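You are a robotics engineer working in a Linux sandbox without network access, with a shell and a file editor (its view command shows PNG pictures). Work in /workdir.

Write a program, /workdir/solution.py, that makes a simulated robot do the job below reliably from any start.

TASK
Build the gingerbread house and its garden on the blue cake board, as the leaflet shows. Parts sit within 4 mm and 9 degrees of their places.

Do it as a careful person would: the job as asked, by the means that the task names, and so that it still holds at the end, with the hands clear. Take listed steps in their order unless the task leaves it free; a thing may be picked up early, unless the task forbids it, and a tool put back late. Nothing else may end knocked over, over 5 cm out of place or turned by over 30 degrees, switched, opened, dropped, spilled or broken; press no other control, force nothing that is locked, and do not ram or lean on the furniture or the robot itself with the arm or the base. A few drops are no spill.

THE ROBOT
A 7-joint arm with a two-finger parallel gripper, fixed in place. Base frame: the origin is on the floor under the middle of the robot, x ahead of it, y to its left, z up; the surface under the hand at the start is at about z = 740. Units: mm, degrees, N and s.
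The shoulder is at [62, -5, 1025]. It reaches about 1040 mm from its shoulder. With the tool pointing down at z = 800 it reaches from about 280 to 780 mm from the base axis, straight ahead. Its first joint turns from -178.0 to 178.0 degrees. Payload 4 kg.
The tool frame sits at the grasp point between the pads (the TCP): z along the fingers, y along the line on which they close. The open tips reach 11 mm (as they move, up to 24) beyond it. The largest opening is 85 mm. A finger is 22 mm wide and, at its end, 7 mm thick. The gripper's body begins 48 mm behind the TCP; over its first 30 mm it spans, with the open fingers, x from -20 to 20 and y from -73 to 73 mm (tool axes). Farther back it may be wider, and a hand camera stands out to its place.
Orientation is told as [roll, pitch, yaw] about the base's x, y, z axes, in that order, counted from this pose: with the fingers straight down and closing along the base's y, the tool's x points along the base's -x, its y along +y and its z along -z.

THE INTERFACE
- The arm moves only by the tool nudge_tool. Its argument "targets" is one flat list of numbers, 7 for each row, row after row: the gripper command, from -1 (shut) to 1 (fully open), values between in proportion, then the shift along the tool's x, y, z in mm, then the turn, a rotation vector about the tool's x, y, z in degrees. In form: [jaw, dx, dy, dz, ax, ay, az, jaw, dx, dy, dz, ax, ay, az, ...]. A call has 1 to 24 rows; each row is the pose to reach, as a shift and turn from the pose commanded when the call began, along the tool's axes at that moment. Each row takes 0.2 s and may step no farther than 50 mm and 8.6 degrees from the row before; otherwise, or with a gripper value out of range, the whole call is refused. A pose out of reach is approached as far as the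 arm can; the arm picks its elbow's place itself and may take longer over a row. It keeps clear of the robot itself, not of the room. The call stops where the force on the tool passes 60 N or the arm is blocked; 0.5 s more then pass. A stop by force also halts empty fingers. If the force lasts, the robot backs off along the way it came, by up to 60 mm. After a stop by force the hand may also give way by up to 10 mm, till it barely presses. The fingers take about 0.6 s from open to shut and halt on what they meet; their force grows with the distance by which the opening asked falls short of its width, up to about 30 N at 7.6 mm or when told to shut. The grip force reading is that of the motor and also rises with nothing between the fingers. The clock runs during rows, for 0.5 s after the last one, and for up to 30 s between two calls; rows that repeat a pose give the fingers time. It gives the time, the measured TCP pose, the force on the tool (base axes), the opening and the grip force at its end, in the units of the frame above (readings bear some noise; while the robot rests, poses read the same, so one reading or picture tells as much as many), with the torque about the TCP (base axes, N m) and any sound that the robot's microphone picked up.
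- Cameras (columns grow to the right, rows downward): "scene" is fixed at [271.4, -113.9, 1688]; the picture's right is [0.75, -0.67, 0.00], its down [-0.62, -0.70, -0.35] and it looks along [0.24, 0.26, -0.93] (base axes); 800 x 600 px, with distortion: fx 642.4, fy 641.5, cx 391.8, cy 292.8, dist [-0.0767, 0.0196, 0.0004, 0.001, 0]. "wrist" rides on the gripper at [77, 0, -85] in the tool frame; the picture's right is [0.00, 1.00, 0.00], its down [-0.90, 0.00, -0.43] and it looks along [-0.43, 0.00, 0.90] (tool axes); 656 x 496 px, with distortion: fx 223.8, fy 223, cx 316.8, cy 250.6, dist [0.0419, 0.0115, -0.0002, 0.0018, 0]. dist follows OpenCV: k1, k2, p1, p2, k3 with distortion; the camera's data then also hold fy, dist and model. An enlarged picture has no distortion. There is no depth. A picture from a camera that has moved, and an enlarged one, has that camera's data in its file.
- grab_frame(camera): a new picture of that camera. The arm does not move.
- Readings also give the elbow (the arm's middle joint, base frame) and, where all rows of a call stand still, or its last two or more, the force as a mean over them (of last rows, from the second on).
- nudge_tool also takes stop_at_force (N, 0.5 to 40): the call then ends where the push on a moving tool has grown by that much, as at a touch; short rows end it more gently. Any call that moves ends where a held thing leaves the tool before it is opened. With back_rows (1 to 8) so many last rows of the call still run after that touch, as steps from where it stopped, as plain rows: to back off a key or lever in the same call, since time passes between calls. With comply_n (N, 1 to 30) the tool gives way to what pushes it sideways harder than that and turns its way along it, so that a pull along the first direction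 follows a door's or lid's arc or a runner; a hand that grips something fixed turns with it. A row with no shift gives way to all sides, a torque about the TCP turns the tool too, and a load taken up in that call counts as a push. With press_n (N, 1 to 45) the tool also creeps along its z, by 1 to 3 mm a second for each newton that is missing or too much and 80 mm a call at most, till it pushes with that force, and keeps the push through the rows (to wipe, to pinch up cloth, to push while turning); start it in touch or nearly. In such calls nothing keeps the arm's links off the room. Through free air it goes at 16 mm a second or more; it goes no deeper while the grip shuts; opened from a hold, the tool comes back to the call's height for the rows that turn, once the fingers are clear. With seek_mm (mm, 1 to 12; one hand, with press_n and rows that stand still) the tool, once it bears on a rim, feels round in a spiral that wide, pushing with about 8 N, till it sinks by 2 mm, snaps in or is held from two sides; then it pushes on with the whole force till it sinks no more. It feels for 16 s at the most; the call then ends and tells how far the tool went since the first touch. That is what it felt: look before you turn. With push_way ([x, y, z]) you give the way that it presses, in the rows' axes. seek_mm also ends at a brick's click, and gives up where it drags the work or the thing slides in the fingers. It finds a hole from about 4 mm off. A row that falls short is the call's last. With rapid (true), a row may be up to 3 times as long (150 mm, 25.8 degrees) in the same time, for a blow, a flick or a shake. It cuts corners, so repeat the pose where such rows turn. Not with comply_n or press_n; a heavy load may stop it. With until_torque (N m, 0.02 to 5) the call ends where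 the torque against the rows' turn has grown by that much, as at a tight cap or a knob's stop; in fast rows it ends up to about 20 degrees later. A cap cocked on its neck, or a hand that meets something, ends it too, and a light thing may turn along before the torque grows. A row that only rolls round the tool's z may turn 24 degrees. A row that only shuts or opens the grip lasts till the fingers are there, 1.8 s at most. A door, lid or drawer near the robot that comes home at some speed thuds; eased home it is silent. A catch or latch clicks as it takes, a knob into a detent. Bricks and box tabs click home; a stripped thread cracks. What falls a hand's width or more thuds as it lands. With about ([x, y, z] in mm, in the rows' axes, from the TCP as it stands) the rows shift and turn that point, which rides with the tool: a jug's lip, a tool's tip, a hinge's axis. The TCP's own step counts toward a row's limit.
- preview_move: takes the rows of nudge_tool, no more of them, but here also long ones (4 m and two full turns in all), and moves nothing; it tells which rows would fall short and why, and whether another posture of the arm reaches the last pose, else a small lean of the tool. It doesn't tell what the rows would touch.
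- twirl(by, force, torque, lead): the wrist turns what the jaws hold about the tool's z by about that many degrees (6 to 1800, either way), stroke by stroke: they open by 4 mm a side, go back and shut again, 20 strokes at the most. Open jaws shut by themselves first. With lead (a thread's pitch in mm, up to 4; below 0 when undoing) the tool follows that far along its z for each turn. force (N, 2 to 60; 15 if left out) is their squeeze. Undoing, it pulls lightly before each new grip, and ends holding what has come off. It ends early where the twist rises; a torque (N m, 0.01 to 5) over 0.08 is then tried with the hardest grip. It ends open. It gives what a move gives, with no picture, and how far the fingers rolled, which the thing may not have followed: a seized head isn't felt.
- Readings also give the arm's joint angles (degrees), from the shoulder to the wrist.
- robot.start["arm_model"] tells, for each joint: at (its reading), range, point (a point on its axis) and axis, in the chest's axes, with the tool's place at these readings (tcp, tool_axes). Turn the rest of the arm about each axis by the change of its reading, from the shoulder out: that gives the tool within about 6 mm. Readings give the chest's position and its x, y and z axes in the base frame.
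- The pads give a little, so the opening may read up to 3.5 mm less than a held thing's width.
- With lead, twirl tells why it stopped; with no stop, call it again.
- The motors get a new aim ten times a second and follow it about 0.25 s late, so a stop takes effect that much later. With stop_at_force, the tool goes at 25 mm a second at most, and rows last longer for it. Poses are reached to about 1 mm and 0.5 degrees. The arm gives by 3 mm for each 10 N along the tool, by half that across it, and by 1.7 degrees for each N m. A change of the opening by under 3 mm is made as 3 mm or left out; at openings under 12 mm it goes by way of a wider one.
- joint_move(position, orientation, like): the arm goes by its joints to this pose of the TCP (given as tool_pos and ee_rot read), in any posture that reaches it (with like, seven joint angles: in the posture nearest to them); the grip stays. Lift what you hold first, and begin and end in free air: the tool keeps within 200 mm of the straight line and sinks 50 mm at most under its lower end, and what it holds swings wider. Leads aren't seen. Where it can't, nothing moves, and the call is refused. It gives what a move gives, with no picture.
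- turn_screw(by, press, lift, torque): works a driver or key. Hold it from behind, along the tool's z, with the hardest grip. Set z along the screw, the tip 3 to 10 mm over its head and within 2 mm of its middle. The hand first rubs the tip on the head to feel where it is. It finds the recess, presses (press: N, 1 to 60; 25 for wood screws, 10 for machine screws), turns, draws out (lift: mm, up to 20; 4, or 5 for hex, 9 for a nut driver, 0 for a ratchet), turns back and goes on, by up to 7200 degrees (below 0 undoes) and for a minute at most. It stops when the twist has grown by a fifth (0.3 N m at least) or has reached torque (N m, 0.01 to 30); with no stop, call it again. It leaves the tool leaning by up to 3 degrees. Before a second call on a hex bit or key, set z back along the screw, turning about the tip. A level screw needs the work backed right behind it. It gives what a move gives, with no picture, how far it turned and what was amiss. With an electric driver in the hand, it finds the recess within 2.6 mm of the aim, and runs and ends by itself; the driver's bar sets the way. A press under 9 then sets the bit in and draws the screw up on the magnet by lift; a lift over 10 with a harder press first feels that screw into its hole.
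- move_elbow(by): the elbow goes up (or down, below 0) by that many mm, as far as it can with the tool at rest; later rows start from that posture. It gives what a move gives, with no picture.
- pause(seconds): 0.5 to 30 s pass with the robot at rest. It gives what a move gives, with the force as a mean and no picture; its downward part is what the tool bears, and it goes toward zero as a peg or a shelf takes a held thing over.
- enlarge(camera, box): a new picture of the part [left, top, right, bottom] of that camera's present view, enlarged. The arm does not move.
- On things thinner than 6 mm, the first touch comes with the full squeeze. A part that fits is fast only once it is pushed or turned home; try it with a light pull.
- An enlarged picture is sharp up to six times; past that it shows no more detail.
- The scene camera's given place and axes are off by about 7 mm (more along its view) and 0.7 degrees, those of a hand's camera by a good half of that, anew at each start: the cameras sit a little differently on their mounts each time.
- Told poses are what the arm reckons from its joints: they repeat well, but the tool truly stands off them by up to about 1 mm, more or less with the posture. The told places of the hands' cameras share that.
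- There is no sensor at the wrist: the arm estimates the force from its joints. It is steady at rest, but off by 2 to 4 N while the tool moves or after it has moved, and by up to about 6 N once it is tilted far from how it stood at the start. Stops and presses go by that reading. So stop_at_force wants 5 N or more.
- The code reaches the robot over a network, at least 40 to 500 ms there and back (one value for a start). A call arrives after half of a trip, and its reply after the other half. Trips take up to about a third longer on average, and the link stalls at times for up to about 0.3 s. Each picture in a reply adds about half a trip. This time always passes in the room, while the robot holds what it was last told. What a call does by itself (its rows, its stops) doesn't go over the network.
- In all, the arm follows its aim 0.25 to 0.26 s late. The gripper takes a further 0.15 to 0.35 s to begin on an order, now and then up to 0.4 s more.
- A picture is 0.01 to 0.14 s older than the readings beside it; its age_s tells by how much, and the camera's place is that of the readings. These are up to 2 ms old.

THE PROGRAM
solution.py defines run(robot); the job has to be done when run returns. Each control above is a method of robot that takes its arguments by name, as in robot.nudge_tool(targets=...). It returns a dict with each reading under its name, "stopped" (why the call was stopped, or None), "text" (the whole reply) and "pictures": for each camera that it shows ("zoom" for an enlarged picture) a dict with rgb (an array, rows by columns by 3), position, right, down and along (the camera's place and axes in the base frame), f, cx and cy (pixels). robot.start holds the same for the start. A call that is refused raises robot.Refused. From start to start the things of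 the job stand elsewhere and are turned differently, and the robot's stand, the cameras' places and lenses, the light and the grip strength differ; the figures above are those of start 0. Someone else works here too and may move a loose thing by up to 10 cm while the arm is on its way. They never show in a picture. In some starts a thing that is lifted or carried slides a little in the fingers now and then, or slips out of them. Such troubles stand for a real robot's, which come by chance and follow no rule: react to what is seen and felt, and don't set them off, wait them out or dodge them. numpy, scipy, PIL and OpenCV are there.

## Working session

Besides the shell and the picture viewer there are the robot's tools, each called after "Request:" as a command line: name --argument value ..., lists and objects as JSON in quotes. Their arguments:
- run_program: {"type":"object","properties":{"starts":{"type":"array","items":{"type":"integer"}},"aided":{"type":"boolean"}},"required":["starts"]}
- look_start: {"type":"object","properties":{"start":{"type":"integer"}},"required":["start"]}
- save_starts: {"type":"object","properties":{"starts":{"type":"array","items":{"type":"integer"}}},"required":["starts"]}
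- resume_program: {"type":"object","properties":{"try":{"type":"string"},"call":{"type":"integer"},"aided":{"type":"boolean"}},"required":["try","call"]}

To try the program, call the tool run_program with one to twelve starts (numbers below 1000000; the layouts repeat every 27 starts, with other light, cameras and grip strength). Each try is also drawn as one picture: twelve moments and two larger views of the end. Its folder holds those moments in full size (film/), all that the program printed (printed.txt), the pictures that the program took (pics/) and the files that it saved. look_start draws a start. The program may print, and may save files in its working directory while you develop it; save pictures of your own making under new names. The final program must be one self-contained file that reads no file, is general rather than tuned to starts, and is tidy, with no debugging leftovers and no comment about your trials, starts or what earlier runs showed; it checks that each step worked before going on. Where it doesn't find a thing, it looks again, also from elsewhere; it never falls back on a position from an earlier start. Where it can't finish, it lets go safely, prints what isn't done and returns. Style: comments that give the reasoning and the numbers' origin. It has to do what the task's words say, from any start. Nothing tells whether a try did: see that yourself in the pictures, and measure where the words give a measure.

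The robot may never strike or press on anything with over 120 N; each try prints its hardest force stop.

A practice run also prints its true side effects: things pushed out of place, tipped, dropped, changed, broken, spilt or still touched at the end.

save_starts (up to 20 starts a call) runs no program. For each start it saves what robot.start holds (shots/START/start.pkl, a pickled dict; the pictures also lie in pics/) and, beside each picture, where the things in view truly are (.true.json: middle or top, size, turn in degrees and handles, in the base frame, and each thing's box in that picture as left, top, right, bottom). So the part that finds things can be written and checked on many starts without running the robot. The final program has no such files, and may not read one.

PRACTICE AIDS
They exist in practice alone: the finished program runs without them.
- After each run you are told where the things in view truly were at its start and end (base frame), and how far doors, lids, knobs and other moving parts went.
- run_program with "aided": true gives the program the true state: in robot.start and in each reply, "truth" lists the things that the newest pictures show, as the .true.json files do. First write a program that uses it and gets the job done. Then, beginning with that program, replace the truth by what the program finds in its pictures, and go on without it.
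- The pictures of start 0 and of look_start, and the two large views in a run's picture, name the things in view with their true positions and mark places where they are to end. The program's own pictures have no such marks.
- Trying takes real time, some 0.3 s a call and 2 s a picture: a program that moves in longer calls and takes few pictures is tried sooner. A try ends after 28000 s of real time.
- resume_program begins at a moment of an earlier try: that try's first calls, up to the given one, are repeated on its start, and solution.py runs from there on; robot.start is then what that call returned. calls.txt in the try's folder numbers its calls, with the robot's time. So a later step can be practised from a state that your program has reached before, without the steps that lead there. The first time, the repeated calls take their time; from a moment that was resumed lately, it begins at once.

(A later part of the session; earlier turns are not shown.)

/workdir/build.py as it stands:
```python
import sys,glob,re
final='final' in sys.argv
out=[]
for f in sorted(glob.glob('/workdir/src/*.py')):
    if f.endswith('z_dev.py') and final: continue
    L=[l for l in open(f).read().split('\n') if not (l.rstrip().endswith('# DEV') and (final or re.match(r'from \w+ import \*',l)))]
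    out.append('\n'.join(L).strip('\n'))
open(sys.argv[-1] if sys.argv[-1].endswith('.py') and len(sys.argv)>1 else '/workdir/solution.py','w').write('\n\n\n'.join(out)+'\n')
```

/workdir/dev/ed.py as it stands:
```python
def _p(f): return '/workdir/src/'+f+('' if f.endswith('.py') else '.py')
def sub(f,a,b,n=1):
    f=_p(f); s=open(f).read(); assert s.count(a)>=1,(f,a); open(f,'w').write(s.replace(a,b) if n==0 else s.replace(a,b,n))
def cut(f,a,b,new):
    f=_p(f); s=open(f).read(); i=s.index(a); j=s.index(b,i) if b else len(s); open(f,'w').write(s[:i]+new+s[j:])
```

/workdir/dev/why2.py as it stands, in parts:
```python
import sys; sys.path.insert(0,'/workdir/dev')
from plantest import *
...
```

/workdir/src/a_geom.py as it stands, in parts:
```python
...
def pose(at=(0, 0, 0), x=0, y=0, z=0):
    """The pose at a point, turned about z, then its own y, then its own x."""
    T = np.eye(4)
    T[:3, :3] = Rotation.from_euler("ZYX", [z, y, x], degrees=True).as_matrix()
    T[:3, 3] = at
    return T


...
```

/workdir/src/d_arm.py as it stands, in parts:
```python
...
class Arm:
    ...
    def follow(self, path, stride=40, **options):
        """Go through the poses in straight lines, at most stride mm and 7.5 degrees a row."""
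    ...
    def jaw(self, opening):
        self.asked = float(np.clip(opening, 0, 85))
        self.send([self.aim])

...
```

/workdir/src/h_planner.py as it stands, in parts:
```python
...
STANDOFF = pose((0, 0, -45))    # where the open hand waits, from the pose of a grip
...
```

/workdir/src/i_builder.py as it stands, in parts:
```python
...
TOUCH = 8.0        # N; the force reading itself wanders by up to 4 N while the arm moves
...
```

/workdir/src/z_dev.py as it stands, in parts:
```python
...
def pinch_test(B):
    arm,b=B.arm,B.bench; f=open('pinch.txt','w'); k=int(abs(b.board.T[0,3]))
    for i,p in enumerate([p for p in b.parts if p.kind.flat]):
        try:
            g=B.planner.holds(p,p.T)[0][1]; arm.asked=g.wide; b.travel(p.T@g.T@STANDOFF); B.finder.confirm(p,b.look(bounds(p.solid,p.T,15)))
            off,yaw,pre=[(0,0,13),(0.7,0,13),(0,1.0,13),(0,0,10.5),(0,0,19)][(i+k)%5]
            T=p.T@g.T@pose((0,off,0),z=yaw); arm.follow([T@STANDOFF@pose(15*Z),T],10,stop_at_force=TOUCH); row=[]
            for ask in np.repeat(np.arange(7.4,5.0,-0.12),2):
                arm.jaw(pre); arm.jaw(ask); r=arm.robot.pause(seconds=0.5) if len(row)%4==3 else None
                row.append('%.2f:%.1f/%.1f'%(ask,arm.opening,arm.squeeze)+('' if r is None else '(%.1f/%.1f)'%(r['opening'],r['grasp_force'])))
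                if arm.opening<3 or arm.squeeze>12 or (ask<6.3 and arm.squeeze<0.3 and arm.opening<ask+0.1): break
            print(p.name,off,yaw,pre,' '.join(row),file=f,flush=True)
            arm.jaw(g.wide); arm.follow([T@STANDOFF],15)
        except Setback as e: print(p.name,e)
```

```bash
cd /workdir && cat src/i_builder.py; cat runs/027_*/pinch.txt | cut -c1-900 | head -30
```

```text
from h_planner import *  # DEV

# ------------------------------------------------------------------ building

TOUCH = 8.0        # N; the force reading itself wanders by up to 4 N while the arm moves
HOLDING = 0.8      # N; with a part between the pads the squeeze stays at 2 N or more
TRIES = 16         # moves, setbacks and recoveries allowed for one part


class Builder:
    def __init__(self, robot):
        self.arm = Arm(robot)
        self.bench = Bench(self.arm)
        self.finder, self.planner = Finder(self.bench), Planner(self.bench)
        self.jolted = False       # the held part may have shifted in the fingers
        self.doubts = collections.Counter()
        self.checked = False      # nothing has been touched since the last look at everything

    def take(self, part, grip):
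        """Check on a part from just before it, and pick it up."""
        arm, bench = self.arm, self.bench
        arm.asked = grip.wide
        bench.travel(part.T @ grip.T @ STANDOFF)
        view = bench.look(bounds(part.solid, part.T, 15))
        seen = self.finder.confirm(part, view)
        log("take", true_off(part, part.T))  # DEV
        show("take " + part.name, [view], [(part.solid, part.T)])  # DEV
        if not seen:
            part.base = None
            raise Setback("it isn't where it was")
        tool = part.T @ grip.T
        bench.grip, part.base = grip, None
        self.jolted = self.checked = False
        arm.follow([tool @ STANDOFF @ pose(15 * Z), tool], 10, stop_at_force=TOUCH)
        if not arm.pinch(grip.width, grip.contact.steps):
            raise Setback("the fingers didn't close on it")
        bench.held = part
        bench.gripped = bench.in_hand = inv(arm.T) @ part.T

    def target(self, part, move):
        """Where the part is to go. If it has to fit other parts, it follows them as they stand, 55 mm up."""
        place = move.place
        if move.base is self.bench.board and part.guides:
            offsets = [apply(inv(move.base.T) @ g.T, 55 * Z) - apply(g.goal, 55 * Z) for g in part.guides]
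            place = shifted(place, np.mean(offsets, 0).clip(-2.5, 2.5) * part.follows)
        return move.base.T @ place

    def aim(self, part, move, height):
        """The tool's pose that has the held part so high over its place."""
        return shifted(self.target(part, move), height * Z) @ inv(self.bench.in_hand)

    def sight(self, part, move):
        """Measure the held part and its place in one picture, so that the camera's errors cancel."""
        bench, finder = self.bench, self.finder
        place = move.base.T @ move.place
        view = bench.look(np.r_[bounds(part.solid, place, 25), bounds(part.solid, self.arm.T @ bench.in_hand)])
        seen = finder.check_hold(view)
        if self.arm.squeeze < HOLDING:
            raise Setback("it has slipped out of the fingers")
        # A part that can't be made out is taken anew, unless that has been tried before.
        if not seen and move.base is bench.board and self.doubts[part] < 2:
            show("put " + part.name, [view], [], bench)  # DEV
            self.doubts[part] += 1
            self.jolted = True
            raise Setback("it doesn't sit in the fingers as it did")
        if move.base is bench.board:
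            if not finder.check_board(view, place):
                raise Setback("the board isn't where it was")
            for guide in part.guides:
                finder.confirm(guide, view, (0.7, 0.25, 0.2, 0.25, 0.2, 0.25), 0.8)
        show("put " + part.name, [view], [(BOARD, bench.board.T)] + [(p.solid, p.T) for p in part.guides], bench)  # DEV

    def put(self, part, move):
        """Bring the held part down on its place, looking on the way, and see how it stands there."""
        arm, bench = self.arm, self.bench
        high, low = part.kind.stages
        bench.travel(self.aim(part, move, high))
        self.sight(part, move)
        heights = [high - 2, low]
        for _ in range(3):
            arm.follow([self.aim(part, move, h) for h in heights], 10, stop_at_force=TOUCH)
            self.sight(part, move)
            distance, turn = apart(arm.T @ bench.in_hand, shifted(self.target(part, move), low * Z))
            log("off by", distance, turn)  # DEV
            if distance < 2 and turn < 2:
                break
            heights = [low]
        entry = self.planner.entry(part, self.target(part, move)) if move.base is bench.board else []
        try:
            arm.follow([self.aim(part, move, low - 1), *entry, self.aim(part, move, 0.3)], 6, stop_at_force=TOUCH)
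        except Setback:
            # A touch this near to the seat is only the part arriving there.
            if apart(arm.T, self.aim(part, move, 0))[0] > 3:
                raise
        part.T = arm.T @ bench.in_hand
        log("seated", *part.kind.error(part.T, move.base.T @ move.place))  # DEV
        self.let_go()
        self.finder.study(part, [bench.look(bounds(part.solid, part.T, 25))])
        log("left", *part.kind.error(part.T, move.base.T @ move.place), true_err(part, bench))  # DEV

    def let_go(self):
        arm, bench = self.arm, self.bench
        arm.jaw(bench.grip.wide)
        bench.held = bench.grip = None
        arm.follow([arm.aim @ STANDOFF], 15)

    def recover(self):
        """After a setback: get the hand clear, and see how things stand."""
        arm, bench = self.arm, self.bench
        if bench.held:
            self.jolted |= bool(arm.stopped)
            arm.send([arm.aim])
            if arm.squeeze < HOLDING:
                bench.held.last, bench.held.T = arm.T @ bench.in_hand, None
                self.let_go()
        elif bench.grip:
            self.let_go()
        self.finder.take_stock()
        self.checked = not bench.held

    def locate(self, part):
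        if part.T is None:
            self.finder.seek(part)
        if part.base is not part.holder:
            self.finder.study(part)

    def carry(self, part, move):
        # A grip that has been tried is a little less welcome the next time.
        self.planner.failures[part, move.grip] += 1
        if not self.bench.held:
            self.take(part, move.grip)
        self.put(part, move)

    def advance(self, part):
        """Make the next move with a part that isn't known to be in its place."""
        bench, planner = self.bench, self.planner
        if not bench.held:
            self.locate(part)
        blocker = planner.blocker(part)
        if bench.held and (self.jolted or blocker or part is not self.undone()[0]):
            # Put down, it can be measured well and be taken anew.
            self.carry(part, planner.aside(part))
        elif blocker and not bench.in_place(part):
            self.locate(blocker)
            if blocker is planner.blocker(part):
                self.carry(blocker, planner.aside(blocker))
        elif not bench.in_place(part):
            self.carry(part, planner.plan(part))
        if bench.in_place(part):
            part.base = bench.board

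    def undone(self):
        bench = self.bench
        return [p for p in bench.parts if p.base is not bench.board or not bench.in_place(p)]

    def survey(self):
        for attempt in range(3):
            try:
                return self.finder.survey()
            except Setback as trouble:
                log("SETBACK survey", trouble)  # DEV
                if attempt == 2:
                    raise
                print(f"looking again: {trouble}")

    def build(self):
        """Work through the leaflet's steps, always on the first part that isn't in its place.
        The job is done when a last look from above, with the hand clear, finds none."""
        self.survey()
        if MODE != "full": return {"survey": survey_only, "pinch": pinch_test}[MODE](self)  # DEV
        tries, shaken = collections.Counter(), False
        while self.undone() or not self.checked:
            part = self.bench.held or next(iter(self.undone()), None)
            tries[part] += 1
            if tries[part] > TRIES:
                raise Setback("too many setbacks")
            try:
                if shaken or part is None:
                    self.recover()
                    shaken = False
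                else:
                    self.advance(part)
            except Setback as trouble:
                print(f"{part.name if part else 'last look'}: {trouble}")
                log("SETBACK", part and part.name, trouble)  # DEV
                shaken = True

    def give_up(self):
        """Put down what is in the hand, if need be just where it is, and move the hand up."""
        arm, bench = self.arm, self.bench
        if bench.held:
            with contextlib.suppress(Setback):
                self.put(bench.held, self.planner.aside(bench.held))
        if bench.held:
            lowest = apply(arm.T, bench.moving_points())[:, 2].min()
            with contextlib.suppress(Setback):
                arm.follow([shifted(arm.aim, (TABLE_TOP - lowest) * Z)], 6, stop_at_force=TOUCH)
        with contextlib.suppress(Setback):
            if bench.grip:
                self.let_go()
            arm.follow([arm.chain.drawn_in(shifted(arm.aim, 80 * Z))])


def run(robot):
    robot = Tape(robot) if type(robot).__name__ not in ("Replay", "Fake") else robot  # DEV
    builder = Builder(robot)
    _state["builder"], _state["bench"] = builder, builder.bench  # DEV
    try:
        builder.build()
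        print("All parts are in their places.")
    except Setback as trouble:
        builder.give_up()
        print(f"Stopped: {trouble}. Not in place: {', '.join(p.name for p in builder.undone())}.")
window gable 0 1.0 13 7.40:7.3/0.4 7.40:7.3/1.7 7.28:7.9/0.0 7.28:7.6/0.1(7.6/0.1) 7.16:7.6/0.0 7.16:7.3/0.0 7.04:7.3/1.7 7.04:7.6/0.1(7.6/0.0) 6.92:7.6/0.0 6.92:7.3/0.1 6.80:7.3/1.5 6.80:7.6/0.0(7.6/0.1) 6.68:7.6/0.0 6.68:7.3/0.1 6.56:7.3/1.2 6.56:7.3/2.8(7.3/3.1) 6.44:7.3/3.6 6.44:7.3/4.0 6.32:7.3/4.3 6.32:7.3/4.3(7.3/4.6) 6.20:7.3/4.0 6.20:7.3/4.7 6.08:7.3/3.9 6.08:7.3/4.0(7.3/4.1) 5.96:7.3/3.8 5.96:7.3/4.1 5.84:7.3/4.6 5.84:7.3/4.0(6.9/3.4) 5.72:7.3/4.2 5.72:7.3/3.9 5.60:7.3/3.8 5.60:7.3/4.3(7.3/4.7) 5.48:7.3/4.1 5.48:7.3/4.5 5.36:7.3/3.8 5.36:7.3/3.5(7.3/4.1) 5.24:7.3/4.8 5.24:7.3/3.9 5.12:7.3/4.5 5.12:7.3/4.2(7.3/4.1) 5.00:5.9/28.0
door gable 0 0 10.5 7.40:7.9/0.1 7.40:7.9/0.0 7.28:8.2/0.1 7.28:7.9/0.0(7.9/0.1) 7.16:7.3/0.8 7.16:7.3/1.9 7.04:6.9/2.4 7.04:6.9/0.1(6.9/0.1) 6.92:6.9/2.5 6.92:7.6/0.0 6.80:7.6/0.1 6.80:6.9/1.3(6.9/0.8) 6.68:6.9/1.8 6.68:6.9/2.9 6.56:6.9/2.9 6.56:6.9/3.1(6.9/3.3) 6.44:6.9/3.3 6.44:6.9/1.6 6.32:6.9/2.8 6.32:6.9/4.2(6.9/4.1) 6.20:6.9/4.1 6.20:6.9/4.1 6.08:6.9/4.1 6.08:6.9/4.4(6.9/4.5) 5.96:6.9/4.6 5.96:6.9/4.1 5.84:6.9/4.3 5.84:6.9/4.0(6.9/3.9) 5.72:6.9/4.3 5.72:6.9/3.9 5.60:6.9/4.5 5.60:6.9/4.3(6.9/3.7) 5.48:6.9/4.4 5.48:6.9/3.6 5.36:6.9/4.5 5.36:6.9/4.2(6.9/3.8) 5.24:6.9/4.6 5.24:6.9/4.3 5.12:6.9/4.4 5.12:6.9/4.7(6.9/4.5) 5.00:6.9/3.9 5.00:6.9/4.3
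left side piece 0 0 19 7.40:7.6/0.2 7.40:6.9/0.0 7.28:7.9/0.2 7.28:7.9/0.1(7.9/0.0) 7.16:6.9/2.4 7.16:7.6/0.1 7.04:7.6/0.1 7.04:6.9/0.1(6.9/0.1) 6.92:6.9/2.5 6.92:7.6/0.1 6.80:7.3/0.0 6.80:6.9/0.8(6.9/0.5) 6.68:6.9/2.2 6.68:7.6/0.2 6.56:7.3/0.0 6.56:6.9/0.9(6.9/1.0) 6.44:6.9/2.6 6.44:6.9/3.9 6.32:6.9/4.4 6.32:6.9/3.9(6.9/3.8) 6.20:6.9/4.4 6.20:6.9/3.6 6.08:6.9/4.3 6.08:6.9/4.1(6.9/3.8) 5.96:6.9/4.3 5.96:6.9/4.4 5.84:6.9/3.7 5.84:6.9/4.0(6.9/3.7) 5.72:6.9/4.4 5.72:6.9/4.3 5.60:6.9/4.1 5.60:6.9/3.8(6.9/4.1) 5.48:6.9/3.4 5.48:6.9/4.3 5.36:6.9/4.3 5.36:6.9/4.3(6.9/3.8) 5.24:6.9/4.6 5.24:6.9/3.9 5.12:6.9/3.9 5.12:6.9/4.2(6.9/4.1) 5.00:6.9/4.2 5.00:6.9/4.4
right side piece 0 0 13 7.40:7.6/0.1 7.40:7.3/0.0 7.28:7.9/0.0 7.28:8.2/0.1(8.2/0.0) 7.16:6.9/1.0 7.16:7.9/0.0 7.04:7.6/0.1 7.04:7.6/0.1(7.6/0.1) 6.92:7.3/0.1 6.92:6.9/1.9 6.80:7.6/0.1 6.80:7.6/0.0(7.6/0.1) 6.68:7.3/0.0 6.68:6.9/1.5 6.56:6.9/2.8 6.56:6.9/4.0(6.9/3.6) 6.44:6.9/4.6 6.44:6.9/4.1 6.32:6.9/3.6 6.32:6.9/4.0(6.9/4.2) 6.20:6.9/4.8 6.20:6.9/4.0 6.08:6.9/3.7 6.08:6.9/4.2(6.9/3.6) 5.96:6.9/3.7 5.96:6.9/3.8 5.84:6.9/4.4 5.84:6.9/4.8(6.9/4.3) 5.72:6.9/4.5 5.72:6.9/4.0 5.60:6.9/4.1 5.60:6.9/4.3(6.9/3.8) 5.48:6.9/4.6 5.48:6.9/4.2 5.36:6.9/4.5 5.36:6.9/4.9(6.9/3.4) 5.24:6.9/4.1 5.24:6.9/4.7 5.12:6.9/4.5 5.12:6.9/4.2(6.9/4.2) 5.00:6.9/4.5 5.00:6.9/4.5
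forked tree half 0.7 0 13 7.40:7.6/0.2 7.40:7.3/0.4 7.28:7.9/0.0 7.28:7.9/0.0(7.9/0.2) 7.16:6.9/1.4 7.16:7.9/0.0 7.04:7.9/0.1 7.04:7.6/0.0(7.6/0.1) 6.92:7.6/0.0 6.92:7.3/0.0 6.80:6.9/1.2 6.80:6.9/3.3(6.9/3.1) 6.68:6.9/3.3 6.68:6.9/3.6 6.56:6.9/4.0 6.56:6.9/3.7(6.9/3.3) 6.44:6.9/3.4 6.44:6.9/3.4 6.32:6.9/3.4 6.32:6.9/3.4(6.9/2.9) 6.20:6.9/3.5 6.20:6.9/3.7 6.08:6.9/3.2 6.08:6.9/3.5(6.9/3.7) 5.96:6.9/4.0 5.96:6.9/3.8 5.84:6.9/3.6 5.84:6.9/3.0(6.9/3.6) 5.72:6.9/3.5 5.72:6.9/3.8 5.60:6.9/3.9 5.60:6.9/3.5(6.9/3.9) 5.48:6.9/4.0 5.48:6.9/3.7 5.36:7.9/30.8
pointed tree half 0 1.0 13 7.40:7.6/0.1 7.40:7.6/0.1 7.28:7.3/0.1 7.28:7.3/0.7(7.3/0.8) 7.16:7.9/0.1 7.16:7.9/0.2 7.04:7.3/2.6 7.04:7.6/0.0(7.6/0.0) 6.92:7.6/0.0 6.92:7.3/0.2 6.80:7.3/2.4 6.80:7.6/0.0(7.6/0.1) 6.68:7.6/0.0 6.68:7.3/0.0 6.56:7.3/2.1 6.56:7.3/3.6(7.3/3.4) 6.44:7.3/4.0 6.44:7.3/4.5 6.32:7.3/4.6 6.32:7.3/4.3(7.3/4.6) 6.20:7.3/3.9 6.20:7.3/4.1 6.08:7.3/3.9 6.08:7.3/4.2(7.3/4.5) 5.96:7.3/3.9 5.96:7.3/4.5 5.84:7.3/4.2 5.84:7.3/4.2(7.3/4.2) 5.72:7.3/3.9 5.72:7.3/3.9 5.60:7.3/4.1 5.60:7.3/4.1(7.3/4.2) 5.48:7.3/3.9 5.48:7.3/4.5 5.36:7.3/4.0 5.36:7.3/4.6(7.3/4.2) 5.24:7.3/4.4 5.24:7.3/4.1 5.12:7.3/3.6 5.12:7.3/4.8(7.3/4.5) 5.00:7.3/4.0 5.00:7.3/4.4
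figure 0 0 10.5 7.40:7.6/0.1 7.40:7.3/0.0 7.28:6.9/1.7 7.28:6.9/0.6(6.9/0.5) 7.16:7.9/0.1 7.16:7.9/0.1 7.04:6.9/1.8 7.04:6.9/2.3(6.9/2.3) 6.92:6.9/2.3 6.92:6.9/2.4 6.80:7.3/0.0 6.80:6.9/1.0(6.9/0.4) 6.68:6.9/3.0 6.68:6.9/3.5 6.56:7.3/3.6 6.56:7.3/3.4(7.3/3.1) 6.44:7.3/3.4 6.44:7.3/3.8 6.32:6.9/3.8 6.32:7.3/3.5(7.3/3.7) 6.20:7.3/3.4 6.20:7.3/3.9 6.08:7.3/3.8 6.08:7.3/4.0(7.3/3.9) 5.96:7.3/2.9 5.96:7.3/3.9 5.84:7.3/3.7 5.84:7.3/3.4(6.9/4.0) 5.72:7.3/3.9 5.72:7.3/3.1 5.60:7.3/3.3 5.60:7.3/4.2(7.3/3.7) 5.48:7.3/3.8 5.48:7.3/3.6 5.36:13.9/25.2
left fence 0 0 19 7.40:7.6/0.4 7.40:7.6/0.6 7.28:7.3/0.6 7.28:7.9/0.1(7.9/0.1) 7.16:7.3/1.5 7.16:7.6/0.1 7.04:7.6/0.1 7.04:7.3/0.1(7.3/0.2) 6.92:7.3/1.4 6.92:6.9/2.7 6.80:7.6/0.1 6.80:7.3/0.1(7.3/0.0) 6.68:6.9/0.8 6.68:6.9/3.5 6.56:7.3/3.5 6.56:7.3/23.3(7.3/2.3)
right fence 0 0 13 7.40:7.6/0.1 7.40:7.6/0.0 7.28:7.3/0.2 7.28:7.9/0.0(7.9/0.0) 7.16:6.9/1.9 7.16:7.6/0.1 7.04:7.6/0.0 7.04:7.3/0.1(7.3/0.0) 6.92:6.9/0.5 6.92:6.9/2.4 6.80:7.6/0.1 6.80:7.3/0.1(7.3/0.0) 6.68:6.9/1.2 6.68:6.9/2.8 6.56:6.9/3.6 6.56:7.6/0.0(7.6/0.0) 6.44:6.9/0.0 6.44:6.9/3.1 6.32:6.9/3.7 6.32:6.9/4.1(6.9/4.4) 6.20:6.9/3.5 6.20:6.9/4.5 6.08:6.9/4.1 6.08:6.9/3.8(6.9/3.8) 5.96:6.9/3.8 5.96:6.9/3.6 5.84:6.9/3.8 5.84:6.9/3.7(6.9/3.9) 5.72:6.9/4.3 5.72:6.9/4.5 5.60:6.9/4.0 5.60:6.9/3.9(6.9/3.6) 5.48:6.9/4.3 5.48:6.9/3.6 5.36:6.9/3.9 5.36:6.9/4.2(6.9/4.6) 5.24:6.9/3.9 5.24:6.9/4.1 5.12:6.9/4.5 5.12:6.9/4.3(6.9/4.6) 5.00:6.9/28.7
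window gable 0 1.0 13 7.40:7.7/0.0 7.40:7.3/0.5 7.28:7.3/2.6 7.28:7.7/0.0(7.7/0.0) 7.16:7.7/0.0 7.16:7.3/0.1 7.04:7.3/0.2 7.04:7.3/2.8(7.3/1.8) 6.92:7.7/0.0 6.92:7.7/0.1 6.80:7.3/0.3 6.80:7.3/2.3(7.3/2.3) 6.68:7.3/3.4 6.68:7.7/0.0 6.56:7.3/0.0 6.56:7.3/1.3(7.3/1.2) 6.44:7.3/3.4 6.44:7.3/4.1 6.32:6.6/4.5 6.32:6.6/4.6(6.6/5.4) 6.20:6.6/5.0 6.20:6.6/4.6 6.08:6.6/4.5 6.08:6.6/4.3(6.6/5.0) 5.96:6.6/5.0 5.96:7.3/5.1 5.84:6.6/5.0 5.84:6.6/4.7(6.6/4.9) 5.72:6.6/4.9 5.72:6.6/5.3 5.60:6.6/4.7 5.60:6.6/4.6(6.6/4.6) 5.48:6.6/4.3 5.48:6.6/4.6 5.36:6.6/4.6 5.36:6.6/5.0(6.6/4.2) 5.24:6.6/4.5 5.24:6.6/4.1 5.12:6.6/4.3 5.12:6.6/4.3(6.6/5.0) 5.00:5.9/31.4
door gable 0 0 10.5 7.40:7.7/0.0 7.40:7.3/0.0 7.28:7.3/1.6 7.28:7.3/0.3(7.3/0.3) 7.16:6.6/0.4 7.16:7.7/0.0 7.04:6.6/1.3 7.04:6.6/2.9(6.6/2.7) 6.92:7.7/0.0 6.92:7.7/0.0 6.80:7.7/0.0 6.80:7.7/0.1(7.7/0.1) 6.68:6.6/2.3 6.68:6.6/3.7 6.56:6.6/3.1 6.56:6.6/3.1(6.6/3.6) 6.44:6.6/3.6 6.44:6.6/4.1 6.32:6.6/4.6 6.32:7.3/0.1(7.3/0.1) 6.20:6.6/0.4 6.20:6.6/2.8 6.08:6.6/3.7 6.08:6.6/4.0(6.6/4.5) 5.96:6.6/5.1 5.96:6.6/4.4 5.84:6.6/5.4 5.84:6.6/4.6(6.6/5.2) 5.72:6.6/4.6 5.72:6.6/4.6 5.60:6.6/5.5 5.60:6.6/4.9(6.6/4.7) 5.48:6.6/4.4 5.48:6.6/5.0 5.36:6.6/5.1 5.36:6.6/4.7(6.6/4.5) 5.24:6.6/5.3 5.24:6.6/4.8 5.12:6.6/5.4 5.12:6.6/4.6(6.6/5.3) 5.00:6.6/4.9 5.00:5.9/32.8
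left side piece 0 0 19 7.40:8.0/0.1 7.40:8.0/0.1 7.28:8.0/0.0 7.28:7.7/0.1(7.7/0.1) 7.16:7.7/0.1 7.16:7.3/0.1 7.04:6.6/2.0 7.04:7.7/0.1(7.7/0.1) 6.92:7.7/0.1 6.92:7.3/0.1 6.80:6.6/1.2 6.80:6.6/2.9(6.6/3.4) 6.68:7.7/0.1 6.68:7.3/0.0 6.56:6.6/1.1 6.56:6.6/2.7(6.6/3.6) 6.44:6.6/4.0 6.44:6.6/4.5 6.32:6.6/4.8 6.32:6.6/4.4(6.6/4.7) 6.20:6.6/4.9 6.20:6.6/4.6 6.08:6.6/4.9 6.08:6.6/4.6(6.6/4.9) 5.96:6.6/4.5 5.96:6.6/5.0 5.84:6.6/4.9 5.84:6.6/4.9(6.6/4.9) 5.72:6.6/4.5 5.72:6.6/4.7 5.60:6.6/5.4 5.60:6.6/4.7(6.6/4.5) 5.48:6.6/4.4 5.48:6.6/4.3 5.36:6.6/4.9 5.36:6.6/5.1(6.6/4.6) 5.24:6.6/5.3 5.24:6.6/4.7 5.12:6.6/4.7 5.12:6.6/4.9(6.6/4.7) 5.00:5.2/0.1 5.00:4.9/0.0
right side piece 0 0 13 7.40:7.7/0.1 7.40:7.7/0.1 7.28:7.3/0.0 7.28:8.0/0.1(8.0/0.1) 7.16:6.6/2.0 7.16:7.7/0.0 7.04:7.7/0.0 7.04:7.3/0.0(7.3/0.1) 6.92:6.6/1.2 6.92:7.7/0.1 6.80:7.7/0.0 6.80:7.3/0.1(7.3/0.0) 6.68:6.6/0.1 6.68:6.6/3.0 6.56:6.6/4.2 6.56:7.7/0.0(7.7/0.0) 6.44:6.6/0.3 6.44:6.6/2.6 6.32:6.6/4.2 6.32:6.6/4.6(6.6/4.1) 6.20:6.6/4.4 6.20:6.6/5.2 6.08:6.6/4.6 6.08:6.6/5.3(6.6/4.8) 5.96:6.6/5.1 5.96:6.6/4.6 5.84:6.6/5.2 5.84:6.6/4.8(6.6/4.9) 5.72:6.6/5.0 5.72:6.6/4.9 5.60:6.6/4.9 5.60:6.6/4.9(6.6/5.0) 5.48:6.6/5.2 5.48:6.6/5.2 5.36:6.6/4.6 5.36:6.6/4.7(6.6/5.3) 5.24:6.6/5.1 5.24:6.6/4.9 5.12:6.6/4.4 5.12:6.6/5.1(6.6/5.1) 5.00:6.6/4.5 5.00:6.6/4.4
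forked tree half 0.7 0 13 7.40:7.3/0.1 7.40:7.3/2.0 7.28:8.4/0.0 7.28:7.3/1.5(7.3/2.0) 7.16:8.0/0.1 7.16:8.0/0.0 7.04:7.3/2.3 7.04:8.0/0.1(8.0/0.1) 6.92:7.3/3.0 6.92:8.0/0.1 6.80:7.7/0.0 6.80:7.7/0.0(7.7/0.1) 6.68:7.3/0.0 6.68:7.3/0.5 6.56:6.6/3.6 6.56:6.6/3.6(6.6/3.8) 6.44:6.6/4.4 6.44:6.6/4.4 6.32:6.6/4.3 6.32:6.6/4.2(6.6/3.9) 6.20:7.3/3.7 6.20:7.3/3.6 6.08:6.6/4.3 6.08:6.6/3.7(6.6/3.8) 5.96:6.6/4.7 5.96:6.6/4.4 5.84:6.6/3.7 5.84:6.6/4.3(6.6/4.3) 5.72:6.6/4.2 5.72:6.6/3.9 5.60:6.6/4.0 5.60:6.6/4.2(6.6/4.0) 5.48:6.6/33.2
pointed tree half 0 1.0 13 7.40:8.4/0.1 7.40:7.3/0.9 7.28:8.0/0.0 7.28:8.4/0.1(8.4/0.0) 7.16:7.3/2.3 7.16:8.0/0.1 7.04:8.0/0.2 7.04:7.3/2.3(7.3/2.8) 6.92:7.7/0.1 6.92:7.3/0.0 6.80:7.3/1.0 6.80:7.3/1.8(7.3/2.0) 6.68:7.3/3.7 6.68:7.7/0.0 6.56:7.3/0.4 6.56:7.3/2.4(7.3/2.1) 6.44:7.3/4.0 6.44:7.3/4.6 6.32:7.3/4.3 6.32:7.3/5.0(7.3/4.7) 6.20:7.3/4.8 6.20:7.3/5.3 6.08:7.3/4.9 6.08:7.3/4.8(7.3/4.5) 5.96:7.3/5.0 5.96:7.3/5.2 5.84:7.3/4.6 5.84:7.3/4.6(7.3/4.6) 5.72:7.3/4.8 5.72:7.3/4.5 5.60:7.3/4.9 5.60:7.3/4.6(7.3/4.3) 5.48:7.3/4.9 5.48:7.3/4.6 5.36:7.3/4.3 5.36:7.3/4.5(7.3/5.1) 5.24:7.3/4.9 5.24:7.3/4.6 5.12:7.3/4.2 5.12:7.3/4.7(7.3/4.5) 5.00:7.3/4.8 5.00:7.3/5.0
figure 0 0 10.5 7.40:7.7/0.0 7.40:8.4/0.0 7.28:7.3/1.6 7.28:6.6/2.4(6.6/2.3) 7.16:7.7/0.1 7.16:7.3/0.1 7.04:6.6/0.2 7.04:6.6/2.1(6.6/2.1) 6.92:6.6/2.0 6.92:7.7/0.1 6.80:6.6/2.6 6.80:6.6/3.3(6.6/2.8) 6.68:6.6/3.6 6.68:6.6/1.6 6.56:6.6/2.7 6.56:6.6/3.8(6.6/4.1) 6.44:6.6/4.2 6.44:7.3/5.0 6.32:6.6/4.0 6.32:6.6/4.4(6.6/4.0) 6.20:6.6/4.2 6.20:6.6/3.9 6.08:6.6/4.2 6.08:6.6/4.5(6.6/4.3) 5.96:6.6/3.8 5.96:6.6/3.7 5.84:6.6/4.3 5.84:6.6/4.1(6.6/4.3) 5.72:6.6/4.2 5.72:6.6/4.1 5.60:6.6/3.5 5.60:7.3/4.3(6.6/3.9) 5.48:6.6/34.2
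left fence 0 0 19 7.40:6.6/1.5 7.40:8.0/0.1 7.28:7.7/0.1 7.28:7.7/0.0(7.7/0.1) 7.16:7.3/0.3 7.16:6.6/1.3 7.04:8.0/0.0 7.04:7.7/0.1(7.7/0.1) 6.92:7.7/0.1 6.92:7.3/0.1 6.80:6.6/1.2 6.80:6.6/3.2(6.6/2.8) 6.68:7.7/0.1 6.68:7.3/0.0 6.56:6.6/1.1 6.56:6.6/3.3(6.6/3.8) 6.44:6.6/4.2 6.44:6.6/4.6 6.32:6.6/4.5 6.32:6.6/4.3(6.6/4.7) 6.20:6.6/4.5 6.20:6.6/4.9 6.08:6.6/4.3 6.08:6.6/4.1(6.6/4.9) 5.96:6.6/5.1 5.96:6.6/4.7 5.84:6.6/4.4 5.84:6.6/5.2(6.6/4.5) 5.72:6.6/3.9 5.72:6.6/4.6 5.60:6.6/4.6 5.60:6.6/4.9(6.6/4.2) 5.48:6.6/4.5 5.48:6.6/4.8 5.36:6.6/4.4 5.36:6.6/4.8(6.6/4.5) 5.24:6.6/4.5 5.24:6.6/4.3 5.12:6.6/34.4
right fence 0 0 13 7.40:8.0/0.0 7.40:8.0/0.0 7.28:8.0/0.1 7.28:8.0/0.0(8.0/0.0) 7.16:8.0/0.0 7.16:8.0/0.0 7.04:6.6/2.3 7.04:7.7/0.1(7.7/0.0) 6.92:7.7/0.1 6.92:7.3/0.0 6.80:6.6/0.8 6.80:6.6/3.7(6.6/3.5) 6.68:7.7/0.1 6.68:7.3/0.2 6.56:6.6/1.2 6.56:6.6/3.2(6.6/2.6) 6.44:6.6/4.3 6.44:6.6/4.7 6.32:6.6/4.1 6.32:6.6/4.0(6.6/4.8) 6.20:6.6/4.8 6.20:6.6/4.5 6.08:6.6/4.6 6.08:6.6/4.5(6.6/4.7) 5.96:6.6/4.2 5.96:6.6/4.9 5.84:6.6/4.9 5.84:6.6/4.5(6.6/4.8) 5.72:6.6/4.7 5.72:6.6/4.8 5.60:6.6/4.9 5.60:6.6/4.7(6.6/5.5) 5.48:6.6/5.0 5.48:6.6/4.4 5.36:6.6/5.0 5.36:6.6/5.0(6.6/4.5) 5.24:6.6/4.7 5.24:6.6/4.8 5.12:6.6/4.9 5.12:6.6/5.0(6.6/5.1) 5.00:6.6/33.6
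```

```bash
cd /workdir && cat src/g_finder.py
```

```text
from f_bench import *  # DEV

# ------------------------------------------------------------------ finding things

GOOD = 0.55        # a right pose has over this share of its outline on the pictures' edges
ON_TABLE = (8, 8, 0.3, 0.03, 0.03, 3)     # the freedom of a slab that lies on the table

SLAB = Solid(BOARD.shapes[:1])
# For the first search: the board's top in a rim of table, and the foot of the leaflet on the table.
RIMMED_BOARD = Pattern(*[("blue", (-130, -117, 0), (130, 117, 0))] * 4,
                       *[("wood", (s * 132, -130, -13), (s * 145, 130, -13)) for s in (-1, 1)],
                       *[("wood", (-130, s * 120, -13), (130, s * 133, -13)) for s in (-1, 1)])
LEAFLET_FOOT = Pattern(*[("white", (s * 208, 1, 2), (s * x, 9, 18)) for s in (-1, 1) for x in (0, 170)],
                       *[("wood", (s * 210, -20, 0), (0, -2, 0)) for s in (-1, 1)],
                       *[("wood", (s * 214, -5, 0), (s * 245, 9, 18)) for s in (-1, 1)])


def bounds(solid, T, more=0.0):
    """The corners of a box around a solid."""
    return apply(T, list(itertools.product(*zip(solid.low - more, solid.high + more))))


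def levelled(T, z):
    return pose((*T[:2, 3], z), z=heading(T))


def surface(solid, T):
    return apply(T, solid.patches(200)[0])


def stayed(part, T):
    """Whether a pose is the part's known one, but for the errors of measurement."""
    return np.all(np.less(part.kind.error(T, part.T), (2.5, 4)))


def merit(found):
    return found.support


def best_fit(solid, starts, views, freedom, others=(), reaches=(5,), pivot=None):
    """The best of the fits from each of some poses. A wide scan can be led astray by
    shadows and a narrow one can fall short, so more than one reach may be tried."""
    fits = [fit(solid, T, views, freedom, others, reach, T @ pose(solid.middle) if pivot is None else pivot)
            for T in starts for reach in reaches]
    return max(fits, key=merit, default=Fit(None))


def blue_patch(picture):
    """Where a picture shows a light blue patch as large as the board, or None."""
    view = View(picture, camera_pose(picture))
    cells = np.mgrid[-1000:1000:10, -1000:1000:10].transpose(1, 2, 0)
    uv = view.project(np.dstack([cells, np.full(cells.shape[:2], BOARD_TOP)]))
    # The floor and the clothes have blue in them too, but are darker than the picture's average.
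    light = view.smooth(1.0)[..., 2] > np.median(view.rgb)
    blue = sample(view.colour("blue") * light, uv)
    share = cv2.blur(blue, (19, 19)) - 0.7 * cv2.blur(blue, (45, 45))
    best = np.unravel_index(share.argmax(), share.shape)
    return np.r_[cells[best], TABLE_TOP] if share[best] > 0.2 else None


class Finder:
    """Finds the things on the bench and keeps the bench's account of them up to date."""

    def __init__(self, bench):
        self.bench, self.arm = bench, bench.arm

    def overview(self, spot):
        """Three wide pictures around a spot, from well above the leaflet's top."""
        reach = np.clip(np.hypot(*spot[:2]) - 220, 390, 520)
        bearing = np.degrees(np.arctan2(spot[1], spot[0]))
        first = -np.sign(np.degrees(self.arm.q[0]) - bearing) or 1
        views = []
        for turn in (-22, 0, 22):
            T = pose(z=bearing + first * turn) @ pose((reach, 0, TABLE_TOP + 360), z=180) @ DOWN @ pose(y=20)
            if self.bench.leaflet.T is None:
                # Till it is known where the leaflet stands, the hand has to stay above it.
                if self.arm.T[2, 3] < T[2, 3] - 10:
                    self.arm.follow([self.arm.chain.drawn_in(shifted(self.arm.T, Z * (T[2, 3] - self.arm.T[2, 3])))])
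                self.arm.unwind(T)
            self.bench.travel(T)
            views.append(self.bench.look(apply(T @ self.arm.camera, [(-78, -100, 100), (78, 15, 100)]), 0))
        return views

    def spots_to_try(self):
        """Where the board may be: by the first pictures, by the scene camera once the arm
        has moved, and at last all around the front of the robot."""
        for picture in self.arm.robot.start["pictures"].values():
            yield blue_patch(picture)
        for bearing in (0, 70, -70):
            yield apply(pose(z=bearing), 550 * X)
            yield blue_patch(self.arm.call("grab_frame", camera="scene")["pictures"]["scene"])

    def find_board(self, views, centre, reach):
        """The board's outline is the same turned by a half, and nearly so by a quarter;
        the icing rails tell which way round it lies."""
        clues = Clues(views)
        places = clues.spots("blue", grid(centre, reach, 15, [BOARD_TOP]), 50, 120)
        slabs = clues.hunt(RIMMED_BOARD, spun(0 * Z, places, 10), (10, 10, 0, 0, 0, 5), keep=1, count=400)
        starts = [T @ pose(z=turn) for T in slabs for turn in (0, 90, 180, 270)]
        found = best_fit(BOARD, starts, views, ON_TABLE, reaches=[10])
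        log("board", found)  # DEV
        if found.quality > 0.4:
            self.bench.move(self.bench.board, levelled(found.T, BOARD_TOP))
        return found.quality > 0.4

    def packed(self, holder):
        """The parts that are still on a holder, as one solid in the holder's frame. The
        small ones are left out, as they may have been knocked off."""
        parts = [p for p in self.bench.parts if p.base is holder and p.solid.radius > 36]
        return joined([(p.solid, p.rest) for p in parts]) if parts else None

    def survey(self):
        """Find everything, and learn how the hand camera sits on its mount."""
        bench, arm = self.bench, self.arm
        for thing in bench.things:
            thing.T = None
        arm.jaw(85)
        for spot in self.spots_to_try():
            if spot is not None:
                views = self.overview(spot)
                for view in views:
                    view.wobble = 2.0       # the camera's mount isn't known yet
                # The table fills most of these pictures.
                self.balance(views, np.concatenate([v.chroma()[::8, ::8].reshape(-1, 2) for v in views]), WOOD_CHROMA)
                if self.find_board(views, spot, 350):
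                    break
        else:
            raise Setback("the board isn't to be seen")
        top = apply(bench.board.T, grid(0 * Z, 110, 8, [0]))
        self.balance(views, np.concatenate([sample(v.chroma(), v.project(top[v.sees(top)])) for v in views]), BLUE_CHROMA)
        for part in bench.parts:
            part.base = part.holder
        self.find_leaflet(views)
        for holder in (bench.slotted, bench.flat):
            self.find_holder(holder, views)
        show("overview", views, bench.around(bench.leaflet) + [(LEAFLET, bench.leaflet.T)])  # DEV
        views += self.calibrate(views)
        self.find_leaflet(views[:3])
        # A holder that was partly out of the pictures may have been taken the wrong way round.
        for holder in (bench.slotted, bench.flat):
            views += bench.tour(apply(holder.T, grid(0 * Z, 1, 0.1, [0]) * [230, 110, 0]), 2, [holder])
            self.find_holder(holder, views)
        self.take_stock(views)

    def take_stock(self, views=None):
        """Check on everything from above, and look for what isn't where it was."""
        bench = self.bench
        if views is None:
            views = self.overview(bench.board.T[:3, 3])
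            self.follow_board(views)
            for holder in (bench.slotted, bench.flat):
                self.follow_holder(holder, views)
        missing = []
        for part in bench.parts:
            if part is not bench.held and part.T is not None:
                found = self.refit(part, views)
                if found.quality > GOOD:
                    # What was measured from near by stands, unless the part seems to have moved.
                    if part.base is not bench.board:
                        part.T = found.T
                    elif not stayed(part, found.T):
                        part.T, part.base = found.T, None
                # Built parts hide and shade each other, so it takes more to call one of them gone.
                elif found.count > 15 and found.quality < (0.25 if part.base is bench.board else GOOD):
                    missing.append((part, found.quality))
        for part, _ in missing:
            part.last, part.T, part.base = part.T, None, None
        for part in bench.parts:
            if part is not bench.held and part.T is None:
                self.search(part, views, bench.board.T[:3, 3], 450)
        for part, quality in missing:
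            if part.T is None and quality > 0.25:
                part.T = part.last
        show("stock", views, bench.around(bench.leaflet))  # DEV

    def follow_board(self, views):
        bench = self.bench
        found = fit(BOARD, bench.board.T, views, ON_TABLE, bench.around(bench.board, bench.leaflet), reach=5)
        log("board", found)  # DEV
        if found.quality > GOOD:
            bench.move(bench.board, levelled(found.T, BOARD_TOP))
        elif not self.find_board(views, bench.board.T[:3, 3], 200):
            raise Setback("the board isn't to be seen")

    def follow_holder(self, holder, views):
        """A holder is much the colour of the table, so it is found by the parts on it."""
        bench, packed = self.bench, self.packed(holder)
        if packed is None:
            return
        found = fit(packed, holder.T, views, ON_TABLE, reach=8)
        if found.quality < 0.45:
            places = grid(apply(holder.T, packed.middle), 130, 8, [holder.T[2, 3] + packed.middle[2]])
            poses = spun(packed.middle, places, 6)
            poses = poses[angle(poses[:, :3, 0], holder.T[:3, 0]) < 50]
            clues = Clues(views, bench.around(*[p for p in bench.parts if p.base is holder]))
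            starts = clues.hunt(packed, poses, (6, 6, 0, 0, 0, 3), keep=3, count=300)
            found = best_fit(packed, starts, views, ON_TABLE, reaches=[7])
        log(holder.name, found)  # DEV
        if found.quality > 0.45:
            bench.move(holder, levelled(found.T, TABLE_TOP + HOLDER_THICK))

    def find_leaflet(self, views):
        """It stands behind the board and faces the robot."""
        centre, clues = self.bench.board.T[:3, 3], Clues(views)
        poses = spun(0 * Z, grid(centre, 380, 12, [TABLE_TOP]), 6)
        back = poses[:, :3, 1]
        poses = poses[(angle(back, poses[:, :3, 3] - centre) < 30) & (angle(back, centre * [1, 1, 0]) < 60)]
        self.bench.leaflet.T = clues.hunt(LEAFLET_FOOT, poses, (8, 8, 0, 0, 0, 3), keep=1, count=240)[0]

    def find_holder(self, holder, views):
        """The trees mark the slotted holder, and a roof's knob the flat one."""
        bench, level = self.bench, TABLE_TOP + HOLDER_THICK
        colour, anchor = ("green", (0, 0, 25)) if holder is bench.slotted else ("red", (-35, 0, 18))
        parts = [part for part in bench.parts if part.holder is holder]
        clues = Clues(views, bench.around(holder, *parts))
        places = clues.spots(colour, grid(bench.board.T[:3, 3], 450, 8, [level + anchor[2]]), 3, 2000)
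        starts = clues.hunt(self.packed(holder), spun(anchor, places, 6), (8, 8, 0, 0, 0, 3), keep=3, count=300)
        found = best_fit(self.packed(holder), starts, views, ON_TABLE, reaches=[7])
        log(holder.name, found)  # DEV
        if found.quality < 0.3:
            raise Setback(f"the {holder.name} isn't to be seen")
        holder.T = levelled(found.T, level)
        for part in parts:
            part.T = holder.T @ part.rest

    def balance(self, views, shades, known):
        """Take the camera's colour cast from the shades of a surface of known colour."""
        self.arm.cast = np.clip(self.arm.cast + np.median(shades, 0) - known, -0.25, 0.25)
        for view in views:
            view.cast = self.arm.cast
            view.forget()

    def calibrate(self, distant):
        """Solve for the board's pose and the camera's mount together, from four sides and
        from afar. The told mount is off by about 4 mm and 0.4 degrees. The rails are too
        much alike to be matched from that far off, so the bare slab comes first."""
        bench, arm = self.bench, self.arm
        views = bench.tour(surface(BOARD, bench.board.T), 4, [bench.board], turning=True) + distant
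        for view in distant:
            view.wobble = 0.6
        for solid, reach in ((SLAB, 20), (SLAB, 6), (BOARD, 3), (BOARD, 1.5)):
            found = fit(solid, levelled(bench.board.T, BOARD_TOP), views, ON_TABLE, reach=reach, mount=(4, 4, 6, 0.5, 0.5, 0.5))
            log("calibrated", found, untwist(found.mount))  # DEV
            bench.board.T, arm.mount = found.T, arm.mount @ found.mount
            for view in views:
                view.T = view.T @ found.mount
        if found.quality < GOOD:
            raise Setback("the board moved while it was being measured")
        return views[:-len(distant)]

    def refit(self, part, views, freedom=None):
        """The pose of a part that should be resting where it was last known."""
        freedom = freedom or ((2, 2, 0.7, 3, 3, 3) if part.kind.round else (2, 2, 0.5, 0.6, 0.3, 1.5))
        others = self.bench.around(part, self.bench.leaflet)
        found = best_fit(part.solid, [part.T], views, freedom, others, (2, 4))
        log("confirm", part.name, found)  # DEV
        return found

    def confirm(self, part, view, freedom=None, least=GOOD):
        found = self.refit(part, [view], freedom)
        if found.quality > least and found.count > 10:
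            part.T = found.T
        return part.T is found.T

    def measure(self, part, views, others):
        """The pose of a part that may have tipped a little. Among like-coloured neighbours a
        wrong pose can fit well, so one counts for less the more it cuts into them or has moved."""
        def likelihood(found):
            depth = -room(apply(found.T, part.solid.skin(4)[0]), others)
            distance, turn = part.kind.error(found.T, part.T)
            moved = 0 if part.kind.round else distance + turn
            return found.support + 0.1 * found.weakest - 0.2 * max(depth - 1.3, 0) - 0.008 * moved

        return max((best_fit(part.solid, [T], views, (3, 3, 3, 6, 6, 6), others, [reach])
                    for T in part.kind.tipped(part.T) for reach in (2, 5)), key=likelihood)

    def study(self, part, views=()):
        """Measure a part that may have tipped or shifted, from near by and from two sides, or
        from two more if those leave a doubt. views are any pictures of it that there are already."""
        bench, expected, views, settled = self.bench, part.T, list(views), 0
        others, face = bench.around(part, bench.leaflet), expected[:3, 1] if part.kind.flat else None
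        built = part.kind.error(expected, bench.board.T @ part.goal)[0] < 30
        for count in (2, 4):
            views += bench.tour(surface(part.solid, expected), count - len(views), [part], views, face=face)
            # On the board, it is measured against the board in each picture.
            for view in views[settled:] if built else []:
                found = self.fit_board(view, expected)
                if found.quality > GOOD:
                    view.shift(bench.board.T @ inv(found.T))
            settled = len(views)
            found = self.measure(part, views, others)
            log("study", part.name, found, true_off(part, found.T))  # DEV
            show("study " + part.name, views, [(part.solid, found.T)])  # DEV
            # A fit that stays where the part was left needs less support from the pictures.
            enough = 0.5 if stayed(part, found.T) else 0.7
            part.T = part.kind.plain(found.T) if found.quality > enough else None
            if part.T is not None or self.search(part, views, expected[:3, 3], 110):
                return
            part.T = expected
        part.last, part.T = expected, None
        raise Setback("it isn't where it was")

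    def seek(self, part):
        """Look from three more sides around where a lost part was last known to be."""
        centre = np.r_[part.last[:2, 3], TABLE_TOP]
        views = self.bench.tour(grid(centre, 160, 25, [BOARD_TOP + 10]), 3)
        if not self.search(part, views, centre, 250):
            raise Setback("it isn't to be seen")

    def fit_board(self, view, place):
        """The board as one view shows it, best known around a place on it."""
        bench = self.bench
        found = best_fit(BOARD, [bench.board.T], [view], (2, 2, 0.2, 0.03, 0.03, 0.5),
                         bench.around(bench.board, bench.leaflet), (1.2, 3), pose(place[:3, 3]))
        log("board", found)  # DEV
        return found

    def check_board(self, view, place):
        """Refine the board's pose around a place on it."""
        found = self.fit_board(view, place)
        if found.quality > GOOD:
            self.bench.move(self.bench.board, levelled(found.T, BOARD_TOP))
        return found.quality > GOOD

    def check_hold(self, view):
        """Measure how the held part sits in the fingers; False if it can't be made out.

        The camera sees a plate edge on, and can't tell how far that has slid along its line
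        of sight. Other parts are also looked for where they would be after a slide.
        """
        bench, part, grip = self.bench, self.bench.held, self.bench.grip
        tool, others = view.T @ inv(self.arm.camera), bench.around(bench.leaflet)
        bare = copy.copy(view)
        bare.screens = view.screens[:1]

        def after(drops, shift):
            starts = [shifted(tool @ bench.gripped, -drop * Z) for drop in drops]
            return best_fit(part.solid, starts, [bare], (*shift, *grip.contact.play), others, (2, 4), tool @ grip.pivot)

        found = after([0], (1, 0.5, 0.7))
        log("hold", "q%.2f/%.2f s%.2f n%d" % (found.quality, found.weakest, found.support, found.count), untwist(inv(tool @ grip.pivot) @ found.T @ grip.T @ grip.pivot), true_off(part, found.T))  # DEV
        if not part.kind.flat:
            slid = after([2, 5, 8], (2, 0.5, 2))
            if slid.quality > 0.7 and slid.support > found.support + 0.12:
                log("slid", "q%.2f/%.2f s%.2f n%d" % (slid.quality, slid.weakest, slid.support, slid.count), untwist(inv(tool @ grip.pivot) @ slid.T @ grip.T @ grip.pivot), true_off(part, slid.T))  # DEV
                found, bench.gripped = slid, inv(tool) @ slid.T
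        if found.quality > GOOD:
            bench.in_hand = inv(tool) @ found.T
        return found.quality > GOOD

    def search(self, part, views, centre, reach):
        """Look through the views for a part that may be lying anywhere within reach."""
        bench, kind = self.bench, part.kind
        others = bench.around(part, bench.leaflet)
        clues = Clues(views, bench.around(part), part.solid.radius)
        places = clues.spots(kind.colour, grid(centre, reach, 5, TABLE_TOP + np.arange(5, 80, 6)), 4, 400)
        if kind.round:
            # First the head, then the way its stick points.
            heads = clues.hunt(Solid(part.solid.shapes[:1]), spun(0 * Z, places, 360), (4, 4, 4, 0, 0, 0), keep=2)
            stances = [pose(y=lean) for lean in range(0, 140, 6)]
            starts = [T for H in heads
                      for T in clues.hunt(part.solid, spun(0 * Z, [H[:3, 3]], 6, stances), (1, 1, 1, 3, 3, 3), keep=2)]
        else:
            starts = clues.hunt(part.solid, spun(part.solid.middle, places, 20, kind.stances), (4, 4, 4, 6, 6, 10), keep=6)
        fits = [best_fit(part.solid, [T], views, (4, 4, 4, 8, 8, 8), others, [4]) for T in starts]
        for f in fits: log("  candidate", f)  # DEV
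        # It can't be under the table, nor any higher than the things on it could hold it.
        fits = [f for f in fits if f.quality > GOOD and f.count > 20
                and -6 < surface(part.solid, f.T)[:, 2].min() - TABLE_TOP < 110]
        if fits:
            found = max(fits, key=merit)
            log("search", part.name, found, true_off(part, found.T))  # DEV
            part.T, part.base = kind.plain(found.T), None
        return bool(fits)
```

```bash
cd /workdir && python - <<'E'
import sys; sys.path.insert(0,'/workdir/dev')
from ed import *
cut('src/z_dev.py',"            off,yaw,pre=[","            arm.jaw(g.wide); arm.follow([T@STANDOFF],15)",'''            off,yaw=[(0,0),(0.7,0),(0,1.0),(-0.5,-0.7),(0,0)][(i+k)%5]
            T=p.T@g.T@pose((0,off,0),z=yaw); arm.follow([T@STANDOFF@pose(15*Z),T],10,stop_at_force=TOUCH); row=[]
            for pre,ask in [(None,6.0),(None,5.85),(13,6.0),(None,6.15),(13,5.85),(13,6.15)]*5:
                arm.jaw(g.wide)
                if pre: arm.jaw(pre)
                arm.jaw(ask); r=arm.robot.pause(seconds=0.5)
                row.append('%s>%.2f:%.1f/%.1f'%(pre or g.wide,ask,arm.opening,arm.squeeze)+('' if r is None else '(%.1f/%.1f)'%(r['opening'],r['grasp_force'])))
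                if arm.opening<3 or arm.squeeze>12 or (arm.squeeze<0.3 and arm.opening<ask+0.1): break
            print(p.name,off,yaw,' '.join(row),file=f,flush=True)
''')
E
sed -n '/^def pinch_test/,$p' src/z_dev.py; python build.py
```

```text
def pinch_test(B):
    arm,b=B.arm,B.bench; f=open('pinch.txt','w'); k=int(abs(b.board.T[0,3]))
    for i,p in enumerate([p for p in b.parts if p.kind.flat]):
        try:
            g=B.planner.holds(p,p.T)[0][1]; arm.asked=g.wide; b.travel(p.T@g.T@STANDOFF); B.finder.confirm(p,b.look(bounds(p.solid,p.T,15)))
            off,yaw,pre=[(0,0,13),(0.7,0,13),(0,1.0,13),(0,0,10.5),(0,0,19)][(i+k)%5]
            T=p.T@g.T@pose((0,off,0),z=yaw); arm.follow([T@STANDOFF@pose(15*Z),T],10,stop_at_force=TOUCH); row=[]
            for ask in np.repeat(np.arange(7.4,5.0,-0.12),2):
                arm.jaw(pre); arm.jaw(ask); r=arm.robot.pause(seconds=0.5) if len(row)%4==3 else None
                row.append('%.2f:%.1f/%.1f'%(ask,arm.opening,arm.squeeze)+('' if r is None else '(%.1f/%.1f)'%(r['opening'],r['grasp_force'])))
                if arm.opening<3 or arm.squeeze>12 or (ask<6.3 and arm.squeeze<0.3 and arm.opening<ask+0.1): break
            print(p.name,off,yaw,pre,' '.join(row),file=f,flush=True)
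            arm.jaw(g.wide); arm.follow([T@STANDOFF],15)
        except Setback as e: print(p.name,e)
Traceback (most recent call last):
  File "<stdin>", line 3, in <module>
  File "/workdir/dev/ed.py", line 5, in cut
    f=_p(f); s=open(f).read(); i=s.index(a); j=s.index(b,i) if b else len(s); open(f,'w').write(s[:i]+new+s[j:])
               ~~~~^^^
FileNotFoundError: [Errno 2] No such file or directory: '/workdir/src/src/z_dev.py'
```

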